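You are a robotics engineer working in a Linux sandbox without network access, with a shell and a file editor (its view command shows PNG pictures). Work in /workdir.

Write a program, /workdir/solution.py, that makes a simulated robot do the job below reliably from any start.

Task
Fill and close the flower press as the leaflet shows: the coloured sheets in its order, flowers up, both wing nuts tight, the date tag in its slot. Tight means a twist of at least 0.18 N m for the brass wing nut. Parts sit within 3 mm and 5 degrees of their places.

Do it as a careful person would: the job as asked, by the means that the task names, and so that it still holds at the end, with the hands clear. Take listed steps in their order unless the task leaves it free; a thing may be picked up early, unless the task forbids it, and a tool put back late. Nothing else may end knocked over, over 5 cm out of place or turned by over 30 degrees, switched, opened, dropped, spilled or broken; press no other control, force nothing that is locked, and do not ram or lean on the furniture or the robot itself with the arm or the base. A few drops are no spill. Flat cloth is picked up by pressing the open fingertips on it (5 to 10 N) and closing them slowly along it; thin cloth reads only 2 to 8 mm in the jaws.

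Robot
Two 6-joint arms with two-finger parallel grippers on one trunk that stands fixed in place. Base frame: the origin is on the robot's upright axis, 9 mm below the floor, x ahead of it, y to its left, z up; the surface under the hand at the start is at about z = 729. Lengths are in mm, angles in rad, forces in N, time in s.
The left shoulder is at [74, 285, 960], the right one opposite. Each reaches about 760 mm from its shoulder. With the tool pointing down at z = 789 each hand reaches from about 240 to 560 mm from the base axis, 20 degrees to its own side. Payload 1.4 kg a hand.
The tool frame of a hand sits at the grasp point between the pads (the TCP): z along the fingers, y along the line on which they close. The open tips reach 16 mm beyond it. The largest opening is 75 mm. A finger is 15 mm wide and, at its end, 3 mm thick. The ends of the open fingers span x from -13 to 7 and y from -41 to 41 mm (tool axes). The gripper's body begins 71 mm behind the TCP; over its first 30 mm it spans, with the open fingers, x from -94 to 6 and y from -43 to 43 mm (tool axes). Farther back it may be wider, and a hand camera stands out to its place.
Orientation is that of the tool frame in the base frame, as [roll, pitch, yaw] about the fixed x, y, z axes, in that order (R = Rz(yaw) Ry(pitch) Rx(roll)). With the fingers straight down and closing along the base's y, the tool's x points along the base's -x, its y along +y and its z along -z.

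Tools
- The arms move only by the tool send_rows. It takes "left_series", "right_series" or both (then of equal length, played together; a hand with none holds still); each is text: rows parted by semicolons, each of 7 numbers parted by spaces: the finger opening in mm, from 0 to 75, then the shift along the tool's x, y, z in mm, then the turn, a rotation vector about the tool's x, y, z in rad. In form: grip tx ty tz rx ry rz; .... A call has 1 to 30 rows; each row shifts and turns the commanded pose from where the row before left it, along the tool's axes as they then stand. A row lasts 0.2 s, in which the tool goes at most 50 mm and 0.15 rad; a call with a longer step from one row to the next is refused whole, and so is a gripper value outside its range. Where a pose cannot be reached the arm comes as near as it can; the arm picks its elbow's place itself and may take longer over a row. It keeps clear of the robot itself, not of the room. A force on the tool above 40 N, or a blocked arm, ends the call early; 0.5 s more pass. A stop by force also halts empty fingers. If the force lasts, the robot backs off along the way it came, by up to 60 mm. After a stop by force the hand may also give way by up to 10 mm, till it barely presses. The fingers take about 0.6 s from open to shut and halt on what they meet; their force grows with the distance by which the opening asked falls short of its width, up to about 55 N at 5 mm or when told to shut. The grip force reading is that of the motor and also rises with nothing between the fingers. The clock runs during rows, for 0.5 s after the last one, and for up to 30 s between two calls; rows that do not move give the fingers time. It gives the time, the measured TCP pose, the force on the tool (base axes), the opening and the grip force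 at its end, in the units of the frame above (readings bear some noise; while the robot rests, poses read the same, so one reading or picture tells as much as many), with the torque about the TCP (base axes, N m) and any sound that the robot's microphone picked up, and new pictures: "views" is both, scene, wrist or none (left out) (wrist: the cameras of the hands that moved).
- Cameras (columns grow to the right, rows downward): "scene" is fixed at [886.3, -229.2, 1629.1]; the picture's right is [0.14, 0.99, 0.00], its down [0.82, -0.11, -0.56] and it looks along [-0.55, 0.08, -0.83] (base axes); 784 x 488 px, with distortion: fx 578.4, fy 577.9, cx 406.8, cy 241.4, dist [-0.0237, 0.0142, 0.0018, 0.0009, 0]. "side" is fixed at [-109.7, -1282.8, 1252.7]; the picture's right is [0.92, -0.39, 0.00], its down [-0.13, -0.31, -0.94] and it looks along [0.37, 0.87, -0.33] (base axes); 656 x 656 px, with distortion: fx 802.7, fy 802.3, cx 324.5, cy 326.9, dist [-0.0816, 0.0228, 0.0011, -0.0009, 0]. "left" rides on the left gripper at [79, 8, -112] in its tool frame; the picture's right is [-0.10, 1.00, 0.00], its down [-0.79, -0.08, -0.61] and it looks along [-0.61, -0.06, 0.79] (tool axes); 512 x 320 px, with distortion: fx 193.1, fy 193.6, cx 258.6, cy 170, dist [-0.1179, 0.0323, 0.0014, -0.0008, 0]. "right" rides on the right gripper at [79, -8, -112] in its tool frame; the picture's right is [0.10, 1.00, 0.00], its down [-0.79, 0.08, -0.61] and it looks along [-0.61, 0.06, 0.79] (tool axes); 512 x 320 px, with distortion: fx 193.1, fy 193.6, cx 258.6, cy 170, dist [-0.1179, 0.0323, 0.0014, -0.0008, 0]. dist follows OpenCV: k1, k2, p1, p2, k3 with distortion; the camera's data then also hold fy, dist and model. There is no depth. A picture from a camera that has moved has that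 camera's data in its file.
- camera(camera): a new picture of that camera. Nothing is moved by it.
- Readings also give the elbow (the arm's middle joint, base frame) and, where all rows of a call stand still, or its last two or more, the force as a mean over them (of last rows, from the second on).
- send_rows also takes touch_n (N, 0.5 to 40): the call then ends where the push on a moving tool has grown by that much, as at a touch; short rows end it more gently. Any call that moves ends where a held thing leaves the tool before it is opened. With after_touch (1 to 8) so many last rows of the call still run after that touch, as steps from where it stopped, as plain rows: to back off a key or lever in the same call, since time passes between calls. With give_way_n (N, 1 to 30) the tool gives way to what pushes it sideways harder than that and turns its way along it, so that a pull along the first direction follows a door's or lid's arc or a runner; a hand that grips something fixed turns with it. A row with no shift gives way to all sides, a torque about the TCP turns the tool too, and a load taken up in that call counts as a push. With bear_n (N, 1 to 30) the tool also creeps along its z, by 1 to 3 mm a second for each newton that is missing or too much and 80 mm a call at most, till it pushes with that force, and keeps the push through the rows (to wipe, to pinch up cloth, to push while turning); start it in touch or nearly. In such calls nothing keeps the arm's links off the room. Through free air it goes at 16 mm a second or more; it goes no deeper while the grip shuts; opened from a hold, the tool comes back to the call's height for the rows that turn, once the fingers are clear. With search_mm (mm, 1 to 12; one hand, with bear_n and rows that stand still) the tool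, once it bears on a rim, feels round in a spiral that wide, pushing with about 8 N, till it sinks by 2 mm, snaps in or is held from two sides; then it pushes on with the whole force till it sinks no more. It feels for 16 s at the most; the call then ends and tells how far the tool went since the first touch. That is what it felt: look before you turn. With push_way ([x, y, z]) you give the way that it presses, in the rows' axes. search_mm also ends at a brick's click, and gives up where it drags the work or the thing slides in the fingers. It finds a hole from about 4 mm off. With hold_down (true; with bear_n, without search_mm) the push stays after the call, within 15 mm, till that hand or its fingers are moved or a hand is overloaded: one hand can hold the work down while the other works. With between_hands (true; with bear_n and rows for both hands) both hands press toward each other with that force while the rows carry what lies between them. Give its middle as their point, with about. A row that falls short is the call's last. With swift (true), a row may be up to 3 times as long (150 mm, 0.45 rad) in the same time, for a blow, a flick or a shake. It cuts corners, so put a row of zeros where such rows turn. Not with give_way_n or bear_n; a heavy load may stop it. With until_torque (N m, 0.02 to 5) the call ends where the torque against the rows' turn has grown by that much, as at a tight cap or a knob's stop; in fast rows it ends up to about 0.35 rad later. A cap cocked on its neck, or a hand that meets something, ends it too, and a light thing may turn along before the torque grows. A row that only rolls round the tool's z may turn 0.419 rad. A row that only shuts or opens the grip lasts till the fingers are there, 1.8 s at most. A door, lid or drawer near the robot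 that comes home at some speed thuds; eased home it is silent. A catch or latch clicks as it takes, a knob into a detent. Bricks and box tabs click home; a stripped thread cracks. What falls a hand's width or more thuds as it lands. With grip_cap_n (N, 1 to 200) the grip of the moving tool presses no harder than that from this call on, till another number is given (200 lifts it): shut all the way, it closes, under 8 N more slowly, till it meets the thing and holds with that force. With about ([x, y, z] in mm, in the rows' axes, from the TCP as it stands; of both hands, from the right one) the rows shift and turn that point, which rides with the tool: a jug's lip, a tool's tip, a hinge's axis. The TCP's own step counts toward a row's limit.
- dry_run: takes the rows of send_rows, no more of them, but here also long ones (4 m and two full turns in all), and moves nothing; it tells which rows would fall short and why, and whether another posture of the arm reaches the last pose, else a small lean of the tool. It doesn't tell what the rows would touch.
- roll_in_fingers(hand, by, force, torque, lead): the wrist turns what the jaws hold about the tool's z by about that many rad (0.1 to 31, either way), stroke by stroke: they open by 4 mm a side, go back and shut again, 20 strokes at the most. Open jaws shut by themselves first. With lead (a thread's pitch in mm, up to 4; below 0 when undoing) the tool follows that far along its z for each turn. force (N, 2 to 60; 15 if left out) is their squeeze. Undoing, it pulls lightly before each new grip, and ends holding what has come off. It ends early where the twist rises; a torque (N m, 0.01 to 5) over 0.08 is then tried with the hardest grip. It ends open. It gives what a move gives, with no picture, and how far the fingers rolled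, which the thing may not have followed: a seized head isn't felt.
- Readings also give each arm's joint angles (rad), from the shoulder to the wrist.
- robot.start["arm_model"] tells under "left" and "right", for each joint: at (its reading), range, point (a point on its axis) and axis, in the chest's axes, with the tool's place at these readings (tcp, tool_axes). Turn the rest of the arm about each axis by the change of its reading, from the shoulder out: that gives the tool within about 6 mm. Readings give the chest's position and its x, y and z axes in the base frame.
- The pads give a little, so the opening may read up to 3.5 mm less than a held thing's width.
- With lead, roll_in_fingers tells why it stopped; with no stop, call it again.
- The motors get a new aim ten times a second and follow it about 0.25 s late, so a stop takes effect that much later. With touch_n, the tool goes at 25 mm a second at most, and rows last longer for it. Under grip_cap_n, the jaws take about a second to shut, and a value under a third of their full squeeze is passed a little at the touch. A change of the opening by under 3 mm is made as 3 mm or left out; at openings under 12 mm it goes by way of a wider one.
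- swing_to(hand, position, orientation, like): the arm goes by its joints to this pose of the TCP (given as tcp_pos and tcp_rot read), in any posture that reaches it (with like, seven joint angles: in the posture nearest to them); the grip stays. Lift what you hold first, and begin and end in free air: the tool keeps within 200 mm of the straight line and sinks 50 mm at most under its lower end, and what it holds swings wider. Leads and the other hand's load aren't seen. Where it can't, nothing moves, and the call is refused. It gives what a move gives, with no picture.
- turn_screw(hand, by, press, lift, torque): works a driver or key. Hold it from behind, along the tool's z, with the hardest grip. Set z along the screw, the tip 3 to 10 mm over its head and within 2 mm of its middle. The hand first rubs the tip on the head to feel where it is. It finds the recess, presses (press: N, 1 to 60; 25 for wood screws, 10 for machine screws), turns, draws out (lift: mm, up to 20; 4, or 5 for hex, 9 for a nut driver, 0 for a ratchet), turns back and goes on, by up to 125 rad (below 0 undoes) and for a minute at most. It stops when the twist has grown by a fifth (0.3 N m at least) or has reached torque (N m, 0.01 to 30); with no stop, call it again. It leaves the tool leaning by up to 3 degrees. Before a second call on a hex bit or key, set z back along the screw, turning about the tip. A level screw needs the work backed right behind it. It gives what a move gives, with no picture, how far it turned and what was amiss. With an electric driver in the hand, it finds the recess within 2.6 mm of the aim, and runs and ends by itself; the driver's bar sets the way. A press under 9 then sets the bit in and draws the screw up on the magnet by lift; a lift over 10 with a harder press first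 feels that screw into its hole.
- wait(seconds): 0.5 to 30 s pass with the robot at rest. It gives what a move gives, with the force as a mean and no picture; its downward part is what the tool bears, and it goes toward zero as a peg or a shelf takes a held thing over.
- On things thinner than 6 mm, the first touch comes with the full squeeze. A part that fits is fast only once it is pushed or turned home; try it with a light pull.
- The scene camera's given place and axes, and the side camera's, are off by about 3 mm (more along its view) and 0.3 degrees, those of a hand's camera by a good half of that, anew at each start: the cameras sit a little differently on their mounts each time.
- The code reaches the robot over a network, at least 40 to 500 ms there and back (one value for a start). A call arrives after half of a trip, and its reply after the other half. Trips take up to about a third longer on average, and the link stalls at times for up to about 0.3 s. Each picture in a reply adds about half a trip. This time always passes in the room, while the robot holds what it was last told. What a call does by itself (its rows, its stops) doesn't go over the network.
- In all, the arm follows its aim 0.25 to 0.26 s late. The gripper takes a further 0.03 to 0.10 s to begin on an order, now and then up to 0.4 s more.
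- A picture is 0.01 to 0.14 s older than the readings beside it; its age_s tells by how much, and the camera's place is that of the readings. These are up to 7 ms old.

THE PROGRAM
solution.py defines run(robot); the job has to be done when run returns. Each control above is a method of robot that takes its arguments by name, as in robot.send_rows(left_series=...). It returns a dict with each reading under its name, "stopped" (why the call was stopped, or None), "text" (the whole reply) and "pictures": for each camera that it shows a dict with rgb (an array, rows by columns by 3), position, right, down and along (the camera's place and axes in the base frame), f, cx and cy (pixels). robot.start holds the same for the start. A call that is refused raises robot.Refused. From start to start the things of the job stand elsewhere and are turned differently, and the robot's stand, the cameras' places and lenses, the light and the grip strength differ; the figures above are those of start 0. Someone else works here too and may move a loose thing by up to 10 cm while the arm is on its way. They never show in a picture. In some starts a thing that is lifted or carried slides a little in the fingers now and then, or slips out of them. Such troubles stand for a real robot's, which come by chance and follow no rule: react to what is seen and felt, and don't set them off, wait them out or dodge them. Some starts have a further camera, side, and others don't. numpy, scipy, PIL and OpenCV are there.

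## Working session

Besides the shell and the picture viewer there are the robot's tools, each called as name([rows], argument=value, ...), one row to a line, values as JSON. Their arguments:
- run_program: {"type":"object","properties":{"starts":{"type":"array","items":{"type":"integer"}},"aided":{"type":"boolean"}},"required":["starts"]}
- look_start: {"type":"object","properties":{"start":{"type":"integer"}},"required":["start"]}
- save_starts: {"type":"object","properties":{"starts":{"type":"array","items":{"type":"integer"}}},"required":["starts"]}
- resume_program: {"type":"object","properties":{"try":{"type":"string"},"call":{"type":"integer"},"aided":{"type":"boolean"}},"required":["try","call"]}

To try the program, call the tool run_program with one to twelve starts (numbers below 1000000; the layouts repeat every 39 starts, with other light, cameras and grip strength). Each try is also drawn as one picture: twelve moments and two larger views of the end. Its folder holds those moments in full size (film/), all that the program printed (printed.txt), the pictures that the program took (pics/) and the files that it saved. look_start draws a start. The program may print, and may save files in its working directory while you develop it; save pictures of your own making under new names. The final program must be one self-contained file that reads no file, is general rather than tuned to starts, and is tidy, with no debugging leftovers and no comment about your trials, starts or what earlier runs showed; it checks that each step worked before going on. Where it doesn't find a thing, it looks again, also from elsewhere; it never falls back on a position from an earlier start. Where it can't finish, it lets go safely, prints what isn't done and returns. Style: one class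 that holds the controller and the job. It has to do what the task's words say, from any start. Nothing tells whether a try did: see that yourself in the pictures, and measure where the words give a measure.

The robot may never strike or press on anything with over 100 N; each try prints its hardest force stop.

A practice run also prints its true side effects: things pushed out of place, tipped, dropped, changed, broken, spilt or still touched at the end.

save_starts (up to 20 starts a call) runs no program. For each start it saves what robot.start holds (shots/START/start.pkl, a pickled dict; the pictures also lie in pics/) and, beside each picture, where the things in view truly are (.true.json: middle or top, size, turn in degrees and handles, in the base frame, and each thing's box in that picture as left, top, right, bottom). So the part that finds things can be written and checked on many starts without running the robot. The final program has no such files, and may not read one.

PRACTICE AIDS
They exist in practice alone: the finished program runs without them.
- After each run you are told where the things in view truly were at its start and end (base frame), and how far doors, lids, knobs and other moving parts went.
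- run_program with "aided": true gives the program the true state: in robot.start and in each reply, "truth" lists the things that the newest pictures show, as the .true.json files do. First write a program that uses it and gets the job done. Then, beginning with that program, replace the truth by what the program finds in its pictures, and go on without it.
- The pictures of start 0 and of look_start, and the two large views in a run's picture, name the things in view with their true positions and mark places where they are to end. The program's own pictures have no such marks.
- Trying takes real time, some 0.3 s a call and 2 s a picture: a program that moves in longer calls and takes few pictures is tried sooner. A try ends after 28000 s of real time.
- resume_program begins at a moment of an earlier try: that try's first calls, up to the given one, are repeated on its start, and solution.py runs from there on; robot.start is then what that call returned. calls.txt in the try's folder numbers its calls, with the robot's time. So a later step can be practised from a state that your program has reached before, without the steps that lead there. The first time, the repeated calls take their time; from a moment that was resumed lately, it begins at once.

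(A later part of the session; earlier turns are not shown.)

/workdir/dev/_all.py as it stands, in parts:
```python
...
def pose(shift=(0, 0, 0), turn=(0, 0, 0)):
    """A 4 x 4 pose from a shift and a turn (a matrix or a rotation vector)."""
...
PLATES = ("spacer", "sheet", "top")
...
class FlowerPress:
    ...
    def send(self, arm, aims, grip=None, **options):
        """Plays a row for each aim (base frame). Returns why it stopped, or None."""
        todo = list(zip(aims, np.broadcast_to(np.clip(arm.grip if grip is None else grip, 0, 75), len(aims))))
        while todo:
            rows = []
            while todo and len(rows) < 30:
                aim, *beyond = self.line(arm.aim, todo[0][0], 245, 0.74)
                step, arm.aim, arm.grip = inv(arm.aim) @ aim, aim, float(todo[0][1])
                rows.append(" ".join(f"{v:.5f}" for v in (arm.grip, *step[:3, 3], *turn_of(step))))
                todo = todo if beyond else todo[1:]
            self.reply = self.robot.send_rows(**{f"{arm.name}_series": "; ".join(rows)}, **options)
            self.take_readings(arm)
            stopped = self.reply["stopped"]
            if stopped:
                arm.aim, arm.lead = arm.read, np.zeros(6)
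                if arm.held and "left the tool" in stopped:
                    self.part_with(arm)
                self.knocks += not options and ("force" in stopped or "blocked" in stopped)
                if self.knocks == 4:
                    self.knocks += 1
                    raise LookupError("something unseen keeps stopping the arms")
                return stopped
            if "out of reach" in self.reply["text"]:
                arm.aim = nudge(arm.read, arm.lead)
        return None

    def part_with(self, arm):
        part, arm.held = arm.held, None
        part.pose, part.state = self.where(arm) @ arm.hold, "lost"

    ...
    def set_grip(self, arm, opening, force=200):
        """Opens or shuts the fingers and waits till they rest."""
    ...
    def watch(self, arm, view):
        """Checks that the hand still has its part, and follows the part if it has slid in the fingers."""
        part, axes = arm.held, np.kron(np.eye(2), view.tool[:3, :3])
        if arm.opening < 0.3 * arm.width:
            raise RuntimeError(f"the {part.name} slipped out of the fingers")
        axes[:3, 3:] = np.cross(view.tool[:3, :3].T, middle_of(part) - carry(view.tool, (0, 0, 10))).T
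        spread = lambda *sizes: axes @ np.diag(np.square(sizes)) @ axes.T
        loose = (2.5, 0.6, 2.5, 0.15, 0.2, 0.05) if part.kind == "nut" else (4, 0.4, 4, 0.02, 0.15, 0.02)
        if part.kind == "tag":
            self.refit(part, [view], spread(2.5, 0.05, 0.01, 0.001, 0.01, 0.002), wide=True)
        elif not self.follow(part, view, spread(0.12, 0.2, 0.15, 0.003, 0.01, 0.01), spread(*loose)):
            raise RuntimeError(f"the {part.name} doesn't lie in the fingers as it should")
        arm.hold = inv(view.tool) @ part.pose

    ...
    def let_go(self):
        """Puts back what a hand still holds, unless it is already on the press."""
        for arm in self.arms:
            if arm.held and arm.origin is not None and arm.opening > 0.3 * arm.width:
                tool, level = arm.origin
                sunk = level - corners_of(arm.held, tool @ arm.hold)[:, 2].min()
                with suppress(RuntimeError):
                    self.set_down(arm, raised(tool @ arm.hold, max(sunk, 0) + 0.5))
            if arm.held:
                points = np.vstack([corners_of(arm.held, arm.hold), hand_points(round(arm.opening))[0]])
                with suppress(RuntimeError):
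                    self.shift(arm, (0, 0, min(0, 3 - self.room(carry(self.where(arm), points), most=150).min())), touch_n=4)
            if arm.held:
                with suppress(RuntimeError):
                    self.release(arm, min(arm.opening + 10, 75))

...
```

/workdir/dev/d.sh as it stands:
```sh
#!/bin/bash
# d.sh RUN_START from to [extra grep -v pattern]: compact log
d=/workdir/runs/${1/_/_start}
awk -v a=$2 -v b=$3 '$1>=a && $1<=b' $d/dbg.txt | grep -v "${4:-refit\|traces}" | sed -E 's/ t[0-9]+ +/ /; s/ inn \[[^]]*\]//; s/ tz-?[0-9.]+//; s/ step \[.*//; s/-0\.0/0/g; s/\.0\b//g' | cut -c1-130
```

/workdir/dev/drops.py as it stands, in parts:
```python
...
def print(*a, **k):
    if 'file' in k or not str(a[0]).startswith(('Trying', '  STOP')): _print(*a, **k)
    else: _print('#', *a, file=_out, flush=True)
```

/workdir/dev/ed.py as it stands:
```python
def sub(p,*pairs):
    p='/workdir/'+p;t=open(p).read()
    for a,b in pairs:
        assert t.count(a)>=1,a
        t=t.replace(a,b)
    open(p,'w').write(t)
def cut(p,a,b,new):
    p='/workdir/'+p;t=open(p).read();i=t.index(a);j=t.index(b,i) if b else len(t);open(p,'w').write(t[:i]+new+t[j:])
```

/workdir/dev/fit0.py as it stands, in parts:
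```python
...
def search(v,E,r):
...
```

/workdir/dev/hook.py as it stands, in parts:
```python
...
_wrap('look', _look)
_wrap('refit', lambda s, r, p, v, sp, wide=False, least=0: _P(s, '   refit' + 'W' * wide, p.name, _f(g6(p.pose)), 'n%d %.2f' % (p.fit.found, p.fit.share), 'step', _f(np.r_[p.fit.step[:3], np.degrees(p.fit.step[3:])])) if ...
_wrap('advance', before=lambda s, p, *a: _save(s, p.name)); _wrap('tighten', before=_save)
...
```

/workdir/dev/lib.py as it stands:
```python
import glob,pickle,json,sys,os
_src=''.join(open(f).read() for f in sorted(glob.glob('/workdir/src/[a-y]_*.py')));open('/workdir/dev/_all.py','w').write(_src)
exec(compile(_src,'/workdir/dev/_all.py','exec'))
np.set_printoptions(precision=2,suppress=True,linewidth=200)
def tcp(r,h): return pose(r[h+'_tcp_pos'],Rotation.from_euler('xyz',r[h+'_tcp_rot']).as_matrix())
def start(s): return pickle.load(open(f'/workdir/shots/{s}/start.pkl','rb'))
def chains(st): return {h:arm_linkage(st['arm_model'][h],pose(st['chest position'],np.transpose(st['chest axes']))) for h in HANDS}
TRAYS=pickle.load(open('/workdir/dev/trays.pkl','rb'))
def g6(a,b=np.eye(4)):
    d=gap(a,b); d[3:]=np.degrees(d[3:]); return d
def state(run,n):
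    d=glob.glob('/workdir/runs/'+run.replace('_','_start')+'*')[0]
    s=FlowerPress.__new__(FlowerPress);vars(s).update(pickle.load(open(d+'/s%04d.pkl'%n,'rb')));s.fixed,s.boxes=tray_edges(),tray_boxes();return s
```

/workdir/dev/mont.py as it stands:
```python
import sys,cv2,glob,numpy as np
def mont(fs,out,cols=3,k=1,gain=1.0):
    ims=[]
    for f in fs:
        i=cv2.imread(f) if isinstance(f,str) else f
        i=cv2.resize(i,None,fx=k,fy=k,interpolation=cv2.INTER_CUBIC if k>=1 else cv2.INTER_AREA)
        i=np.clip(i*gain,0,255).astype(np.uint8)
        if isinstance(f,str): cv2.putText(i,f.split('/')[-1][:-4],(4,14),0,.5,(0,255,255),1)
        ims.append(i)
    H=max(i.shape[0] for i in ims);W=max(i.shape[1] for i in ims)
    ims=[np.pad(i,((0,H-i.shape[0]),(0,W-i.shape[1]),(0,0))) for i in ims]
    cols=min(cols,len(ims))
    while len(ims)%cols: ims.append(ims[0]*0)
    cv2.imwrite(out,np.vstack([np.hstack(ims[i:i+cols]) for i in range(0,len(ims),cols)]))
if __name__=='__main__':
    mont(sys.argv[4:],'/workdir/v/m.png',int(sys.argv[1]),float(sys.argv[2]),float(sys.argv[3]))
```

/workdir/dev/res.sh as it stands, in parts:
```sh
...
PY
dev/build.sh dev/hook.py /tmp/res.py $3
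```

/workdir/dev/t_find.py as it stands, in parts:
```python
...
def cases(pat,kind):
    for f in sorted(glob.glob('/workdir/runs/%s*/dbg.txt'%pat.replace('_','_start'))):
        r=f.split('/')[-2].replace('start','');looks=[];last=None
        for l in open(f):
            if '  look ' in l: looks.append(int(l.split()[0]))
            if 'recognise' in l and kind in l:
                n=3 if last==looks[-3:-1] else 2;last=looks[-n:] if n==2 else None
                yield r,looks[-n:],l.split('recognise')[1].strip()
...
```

View /workdir/v/m.png

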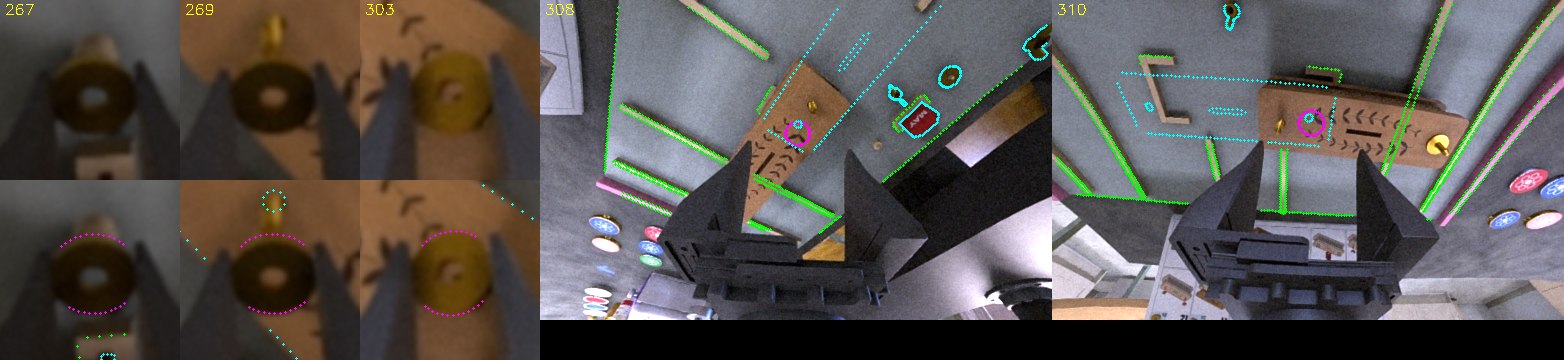

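```bash
cd /workdir/dev; cat > /tmp/e.py <<'E'
from ed import *
C,D,E,F,G=['src/%s.py'%n for n in 'c_kit d_ctrl e_look f_plan g_job'.split()]
sub(D,('''                    self.part_with(arm)
                self.knocks''','''                    self.part_with(arm)
                    self.set_grip(arm, min(arm.width + 6, 75))  # Or else the fingers may shut on a stud.
                self.knocks'''))
sub(E,('arm.opening < 0.3 * arm.width','arm.opening < 0.5 * arm.width'),
('spread(*loose)):\n','spread(*loose)) and part.kind in PLATES:\n'))
sub(G,('arm.opening > 0.3 * arm.width','arm.opening > 0.5 * arm.width'))
sub('dev/hook.py',("if np.ndim(sp) > 1 or (p.state != 'lost' and sp[5] != .15) or wide else 0","if np.ndim(sp) > 1 or sp[5] not in (.15, .2, .12) or wide else 0"))
E
PYTHONPATH=. python3 /tmp/e.py; cat > t_drag.py <<'E'
from ov import *
import re
for f in sorted(sum((glob.glob('/workdir/runs/%s*/dbg.txt'%a) for a in sys.argv[1:]),[])):
    r=f.split('/')[-2].replace('start','');L=open(f).read().split('\n');st=None
    for i,l in enumerate(L):
        if '=====' in l: n=int(l.split()[0])
        m=re.search(r'approach (\w)\w+ (.*) \[(.*)\] 0 \[ *(\S+)',l)
        if m:
            s=state(r,n);t=np.array(m[3].split(),float);seen=[x for x in L[i:i+6] if 'refit ' in x];nx=next((j for j in range(i,len(L)) if '=====' in L[j]),None)
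            if nx is None: continue
            s2=state(r,int(L[nx].split()[0]));p=[p for p in s2.parts if p.state=='lost']
            got=next((x for x in L[nx:] if 'recognise True' in x),'[]')
            print(r,n,m[1],m[2][:3],t[3:].round(),'step',m[4],'from',seen[0].split('[')[1].split()[0] if seen else '?','plan',p and p[0].pose[:2,3].round(),'got',got.split('[')[1].split(']')[0])
E
python3 t_drag.py 031 032
```

```text
031_118 162 r blu [-90.   0. -30.] step -90.48 from 147.0 plan [  67. -245.] got 65.1 -245.3 9.9 -0.0 -0.0 -0.4
031_118 227 r spa [-81.   5. -30.] step -26.48 from 84.9 plan [69. -0.] got 65.6 -0.5 10.0 0.0 -0.0 0.4
031_118 311 l spa [-90.   0. -30.] step -110.48 from 146.9 plan [ 47. 245.] got 46.0 247.9 9.9 0.0 -0.0 -1.3
031_118 345 l top [-117.    0.  -40.] step -36 from 167.0 plan [143.   0.] got 146.8 3.6 9.9 0.0 -0.0 8.1
031_118 354 r top [-90.   0. -40.] step -67.94 from 146.8 plan [91.  4.] got 85.7 8.5 10.0 0.0 -0.0 -0.4
031_118 451 r top [-81.   5. -30.] step -18.48 from 85.5 plan [78.  8.] got 73.8 7.2 9.9 0.0 -0.0 0.7
031_122 151 l spa [90.  0. 15.] step -148.95 from 57.1 plan [-83. 245.] got -93.2 247.2 9.9 -0.0 0.0 -0.8
031_122 202 r blu [-90.   0. -30.] step -70.48 from 147.0 plan [  87. -245.] got 83.3 -244.3 10.0 -0.0 0.0 -0.1
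031_122 287 l spa [90.  0. 40.] step -231.94 from 146.9 plan [-73. 245.] got -76.0 244.1 9.9 0.0 -0.0 0.4
031_122 329 r top [-90.   0. -30.] step -98.48 from 167.0 plan [79.  0.] got 72.7 -0.8 9.9 -0.0 -0.0 0.7
031_127 140 r blu [-90.   0. -30.] step -110.48 from 147.0 plan [  47. -245.] got 43.9 -244.3 9.9 -0.0 0.0 -0.4
031_127 179 r spa [-81.   5. -30.] step -26.48 from 84.8 plan [69.  0.] got 63.0 -1.3 10.0 -0.0 0.0 0.5
031_127 232 l spa [-90.   0. -30.] step -230.48 from 146.9 plan [-73. 245.] got -75.1 243.8 9.9 0.0 0.0 -0.7
031_127 269 r top [-70.   0. -30.] step -36 from 167.0 plan [143.   0.] got 145.3 -5.3 9.9 -0.0 -0.0 -16.4
031_127 278 r top [-90.   0. -40.] step -51.94 from 145.2 plan [105.  -5.] got 98.0 -7.5 10.0 0.0 -0.0 -15.9
031_133 150 r blu [-90.   0. -30.] step -90.48 from 146.9 plan [  67. -245.] got 71.6 -246.7 9.9 -0.0 0.0 -0.7
031_133 237 l spa [-90.   0. -15.] step -48.95 from 146.9 plan [107. 245.] got 94.4 244.6 9.9 0.0 -0.0 -1.8
031_133 285 l top [80.  7. 40.] step -99.94 from 167.0 plan [79.  0.] got 79.5 -11.6 9.9 -0.0 -0.0 11.8
032_1014 324 l spa [90.  0. 15.] step -108.95 from 147.0 plan [ 47. 245.] got 34.9 247.7 10.0 0.0 0.0 -0.8
032_1021 270 l spa [-90.   0. -15.] step -216.95 from 57.0 plan [-151.  245.] got -59.2 82.1 12.6 -7.3 1.9 0.2
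032_1021 369 r blu [-90.   0. -15.] step -48.95 from 146.9 plan [ 107. -245.] got 102.4 -242.6 10.0 -0.0 0.0 -0.1
032_1021 522 l spa [-90.   0. -30.] step -230.48 from 146.9 plan [-73. 245.] got -74.9 243.2 10.0 0.0 0.0 -0.7
032_1021 535 r spa [53. 30. -0.] step -36 from -75.2 plan [-99. 243.] got -96.2 247.7 10.0 0.0 0.0 -0.1
032_1021 601 r top [-90.   0. -30.] step -46.48 from 167.0 plan [131.   0.] got 124.8 1.3 10.0 -0.0 -0.0 -3.5
032_1032 361 r blu [-90.   0. -30.] step -90.48 from 147.0 plan [  67. -245.] got 65.1 -244.2 10.0 -0.0 -0.0 -0.6
032_1032 554 r top [-80.   7. -40.] step -99.94 from 167.0 plan [79.  0.] got 70.5 -0.9 10.0 -0.0 0.0 0.9
032_119 141 r blu [-90.   0. -30.] step -110.48 from 147.0 plan [  47. -245.] got 45.2 -242.9 10.0 -0.0 0.0 -0.7
032_119 175 r spa [-81.   5. -30.] step -26.48 from 84.9 plan [69. -0.] got 64.5 -1.8 10.0 -0.0 -0.0 0.6
032_119 233 l spa [-90.   0. -30.] step -230.48 from 147.0 plan [-73. 245.] got -73.0 242.7 10.0 0.0 -0.0 -1.2
032_119 273 r top [-69.   0. -30.] step -36 from 166.9 plan [143.   0.] got 143.4 -4.2 10.0 0.0 -0.0 -18.2
032_119 286 r top [-90.   0. -40.] step -47.94 from 143.4 plan [107.  -4.] got 100.1 -6.3 10.0 -0.0 0.0 -17.3
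032_121 152 r blu [-90.   0. -30.] step -126.48 from 147.0 plan [  31. -245.] got 30.7 -245.4 10.0 -0.0 0.0 -0.5
032_121 206 l spa [81.  5. 30.] step -26.48 from 84.8 plan [69.  0.] got 62.2 1.8 10.0 0.0 -0.0 -0.8
032_125 238 r top [-90.   0. -30.] step -50.48 from 167.0 plan [127.   0.] got 125.0 3.8 10.0 -0.0 0.0 -4.1
032_147 92 r yel [ -7. -24.  -0.] step 36 from -123.0 plan [ -99. -245.] got -96.5 -247.3 10.0 -0.0 -0.0 0.3
```

```bash
cd /workdir/dev; cat > dr.sh <<'E'
#!/bin/bash
# per drop: first recognised pose, calls spent, troubles
for d in /workdir/runs/$1*; do echo "## $(basename $d)"; awk 'function out(){if(n)print n, name, pose, "f" f, "calls", last-n, tr} /DROP/{out(); n=$1; name=$4; pose=""; tr=""; f=0} /recognise False/{f++} /recognise True/{if(pose==""){match($0,/\[[^ ]* [^ ]* [^ ]*/); pose=substr($0,RSTART+1,RLENGTH-1) " T" $NF}} /!! advance/{if($5!="drop")tr=tr "|" $(NF-2) " " $(NF-1)} /FAILED/{tr=tr " FAILED"} /^[0-9]/{last=$1} END{out()}' $d/dbg.txt; done
E
chmod +x dr.sh; ./dr.sh 032_start10
```

```text
## 032_start1014
39 spacer -37.9 71.4 15.0 T0 f0 calls 37 
77 pink 25.3 -131.4 14.6 T4 f0 calls 43 
121 spacer -34.0 101.4 12.7 T28 f0 calls 47 
169 yellow -41.3 -75.6 18.4 T16 f0 calls 40 
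210 spacer -40.4 2.0 18.8 T24 f0 calls 45 
256 blue -0.1 -0.8 22.1 T5 f0 calls 18 
275 spacer 86.1 -0.3 9.9 T0 f0 calls 40 
316 green 0.2 0.4 35.4 T0 f0 calls 37 
354 spacer 18.9 203.4 9.9 T0 f0 calls 42 
397 top 43.0 -5.4 28.2 T37 f0 calls 41 
439 washer -0.9 78.8 53.4 T0 f0 calls 16 
456 washer -114.0 -55.2 9.0 T0 f0 calls 37 
494 nut -46.7 -23.7 -0.0 T0 f0 calls 72 |as it
567 nut -7.2 -118.4 6.4 T93 f0 calls 148  FAILED
716 tag -55.3 4.7 -0.1 T1 f0 calls 35 
## 032_start1021
35 spacer -96.5 192.1 10.1 T6 f0 calls 51 |where it
87 pink 30.2 -136.7 14.5 T4 f0 calls 40 
128 spacer  f10 calls 114  FAILED
243 yellow -122.1 -246.1 10.0 T0 f2 calls 65 
309 spacer -157.1 247.8 12.3 T20 f1 calls 83 |doesn't go
393 blue -0.2 -0.7 28.4 T7 f0 calls 42 
436 spacer 54.9 -4.6 13.1 T3 f1 calls 51 |as it|as it|as it|as it|as it|as it|as it|as it FAILED
488 green -31.1 -245.6 9.9 T0 f2 calls 80 
569 spacer -26.5 27.4 31.0 T21 f1 calls 55 
625 top 97.0 -2.3 12.6 T5 f1 calls 72 |as it|as it|as it|as it|as it
698 washer -74.6 -224.3 -0.1 T0 f0 calls 62 |as it|as it|as it FAILED
761 washer 7.5 -52.9 45.1 T0 f0 calls 37 
799 nut -4.6 -234.1 -0.1 T0 f0 calls 98 |as it FAILED
898 nut -23.3 -75.5 58.5 T90 f0 calls 83 
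982 tag -83.9 -125.4 17.3 T91 f0 calls 148 |doesn't go|doesn't go FAILED
## 032_start1025
42 spacer -34.9 31.4 11.8 T25 f0 calls 40 
83 pink 0.5 -0.1 15.3 T2 f0 calls 18 
102 spacer -39.5 49.4 12.6 T28 f0 calls 41 
144 yellow -37.4 -74.6 10.0 T1 f0 calls 43 
188 spacer 39.8 162.4 15.2 T8 f0 calls 42 
231 blue 131.5 -220.8 9.9 T0 f0 calls 38 
270 spacer -1.1 -1.1 26.2 T5 f0 calls 17 
288 green -22.7 -188.0 11.2 T2 f0 calls 44 
333 spacer 60.6 98.3 7.5 T5 f0 calls 47 
381 top 98.3 -6.9 10.0 T0 f0 calls 38 
420 washer -20.1 71.2 53.1 T0 f0 calls 105 |doesn't go|as it
526 washer -23.1 -66.1 53.2 T0 f0 calls 39 
566 nut -114.9 123.6 -0.0 T0 f0 calls 54 
621 nut 14.4 -206.5 6.1 T79 f0 calls 130 |doesn't go
752 tag -30.2 -135.1 6.7 T88 f0 calls 148 |the measured|doesn't go FAILED
## 032_start1032
36 spacer -74.5 143.5 14.8 T5 f4 calls 97 
134 pink -0.5 -0.8 18.0 T0 f0 calls 17 
152 spacer -38.5 46.8 12.6 T26 f27 calls 143 
296 yellow -95.4 -196.2 9.9 T0 f0 calls 38 
335 spacer 58.8 246.0 10.0 T0 f0 calls 48 
384 blue -0.3 -0.5 29.6 T0 f0 calls 18 
403 spacer -49.5 -3.1 19.6 T33 f7 calls 82 
486 green -0.3 -28.1 61.1 T16 f0 calls 42 
529 spacer 147.3 245.8 9.9 T0 f0 calls 51 
581 top -113.2 55.5 10.1 T22 f10 calls 203  FAILED|as it|as it|as it|as it|where it|where it|where it
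785 washer -106.8 -50.2 11.0 T83 f18 calls 151  FAILED|as it
937 washer -40.8 104.9 6.2 T34 f9 calls 271 |as it|as it FAILED|where it|where it|over the|as they|where it|where it|where it|where it|where it FAILED|where it FAILED|where it|as it|as it|as it|as it|as it|as it|as it|as it FAILED
```

```bash
cd /workdir/dev; ./d.sh 032_1025 752 895 'traces\|refit\|shift\|look\|pre-o\|find\|!! [ias][ndi]'; ./d.sh 032_1021 982 1125 'traces\|refit\|shift\|look\|pre-o\|find\|!! [ias][ndi]'
```

```text
752 DROP tag [-78.9 -13.9 100.1 -1.6 -0.3 0.1]
754 ===== tag
765 recognise True tag [-30.2 -135.1 6.7 -28.4 -88.8 -55.6] tilt 88
768 recognise True tag [-30.3 -134.9 7.9 -28.6 -91.5 -55.1] tilt 91
768 approach right tag [-55.5 -107.1 20.9 127.2 -24 13.9] 42 
771 !! approach the right arm didn't finish a move (stopped in row 6 (right hand): the force on the tool passed its limit at 44 N 
771 ===== tag
771 approach right tag [-57.1 -107.7 20.9 127 -24 13.9] 48 
783 grip 0 32.8 36.9
786 insert [-14.1 -1.1 90.4 4.5 67 0.1]
797 sink tag 8.5 [-0.3 0 4 -0.1 0 3.8]
801 sunk False [9.5 2.6 -1.8 10.5 2.5 -0.7] F [-2.3 -1.5 8.4]
807 sink tag 8.5 [-0.8 -0.7 4 -0.8 -0.7 3.9]
811 sunk False [3.5 2 -4.1 3.6 2 -3.1] F [-0.9 -0.6 7.9]
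817 sink tag 8.5 [-0.7 -0.6 4.2 -0.8 -0.6 3.9]
821 sunk False [0.6 2.9 -5.1 0.4 2.8 -4.2] F [-0.7 -1 7.8]
827 sink tag 8.5 [0.1 -1.1 4.5 0.3 -1 4.4]
831 sunk False [0.1 1.9 -5 0 1.9 -4.4] F [-2.3 -0.8 5.7]
840 grip 42.8 42.8 0
841 ===== tag
846 recognise True tag [-28.3 -141.2 8.1 -15.1 -98.2 -69.6] tilt 91
848 recognise True tag [-28.6 -141.1 7.5 -31.4 -89.6 -54.4] tilt 90
848 approach right tag [-49.6 -118.5 21.2 -54.3 -12 -15.8] 42 
854 grip 0 32.8 37.2
861 grip 42.8 42.8 0
862 ===== tag
868 recognise True tag [31.9 -223.1 1.9 46.2 -81.1 46.2] tilt 90
868 approach right tag [12.8 -255.3 16 -120.6 -24 0] 48 
875 grip 0 32.8 35.4
878 insert [-14 0 90.6 0 66 0]
887 sink tag 8.5 [0 0.1 4.8 0 0.1 4.9]
891 sunk False [11.8 1.6 -1.8 12.9 1.5 -0.9] F [-1.6 -1.4 10]
893 FAILED tag budget
982 DROP tag [-98.4 13.2 105.4 -3.3 1.9 5]
984 ===== tag
997 recognise True tag [-83.9 -125.4 17.3 -90.7 -4.6 4.4] tilt 91
999 recognise True tag [-83.8 -125.6 17.4 -90.2 -4.7 4.2] tilt 90
999 approach right tag [-87 -88.5 23.7 95.7 -24 -4.2] 18 
1006 grip 0 3.2 34.3
1009 insert [0.5 -6.5 82.4 94.5 66.3 0]
1015 sink tag 8.5 [-0.5 0.3 5.1 -0.5 0.3 5]
1017 sunk False [-0.7 5.6 2.1 -0.9 5.7 0.4] F [-1.8 -4.6 9.3]
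1023 sink tag 8.5 [0 0.5 5.6 -0.1 0.5 5.4]
1027 sunk False [-0.6 5.9 -0.5 -1 6 -3.1] F [-0.1 -5.1 10.7]
1031 sink tag 8.5 [0.2 -0.6 5.3 0.5 -0.6 5.1]
1033 sunk False [-0.7 3 1.5 -0.6 3 0] F [-2.1 -4.3 8.6]
1041 grip 13.2 13.2 0
1042 ===== tag
1047 recognise True tag [-85.3 -126.5 17.2 -90.1 -4.3 4.1] tilt 90
1050 recognise True tag [-85.3 -126.6 17.3 -90.3 -4 4.1] tilt 90
1050 approach right tag [-88.7 -89.5 23.6 95.1 -24 -0.1] 18 
1057 grip 0 3.2 34.3
1060 insert [0 -6.5 82.4 90 66.4 0]
1072 grip 13.2 13.2 0.1
1073 ===== tag
1078 recognise True tag [-85.1 -127.5 17.4 -90.6 -4.3 3.8] tilt 91
1081 recognise True tag [-85.1 -127.6 17.4 -90.9 -4 3.8] tilt 91
1081 approach right tag [-88.3 -90.5 23.3 95 -24 0.1] 18 
1088 grip 0 3.2 33.2
1091 insert [0 -6.5 82.3 90 67 0]
1105 sink tag 8.5 [-0.5 -0.3 5.3 -0.7 -0.3 4.6]
1109 sunk True [-1.8 3.3 -5.5 -1.8 3.4 -7.4] F [-4.3 -3.7 10]
1111 grip 18 18.2 0.1
1112 ===== tag
1116 recognise True tag [-0.9 1.2 40.3 -0.9 12 0] tilt 12
1118 recognise True tag [0.5 0.6 46.2 -2.5 13.4 -0.4] tilt 14
1118 approach right tag [11.6 1.2 93.7 -10.1 -12 -1.2] 48 
1124 grip 0 32.5 32.9
1124 FAILED tag budget
```

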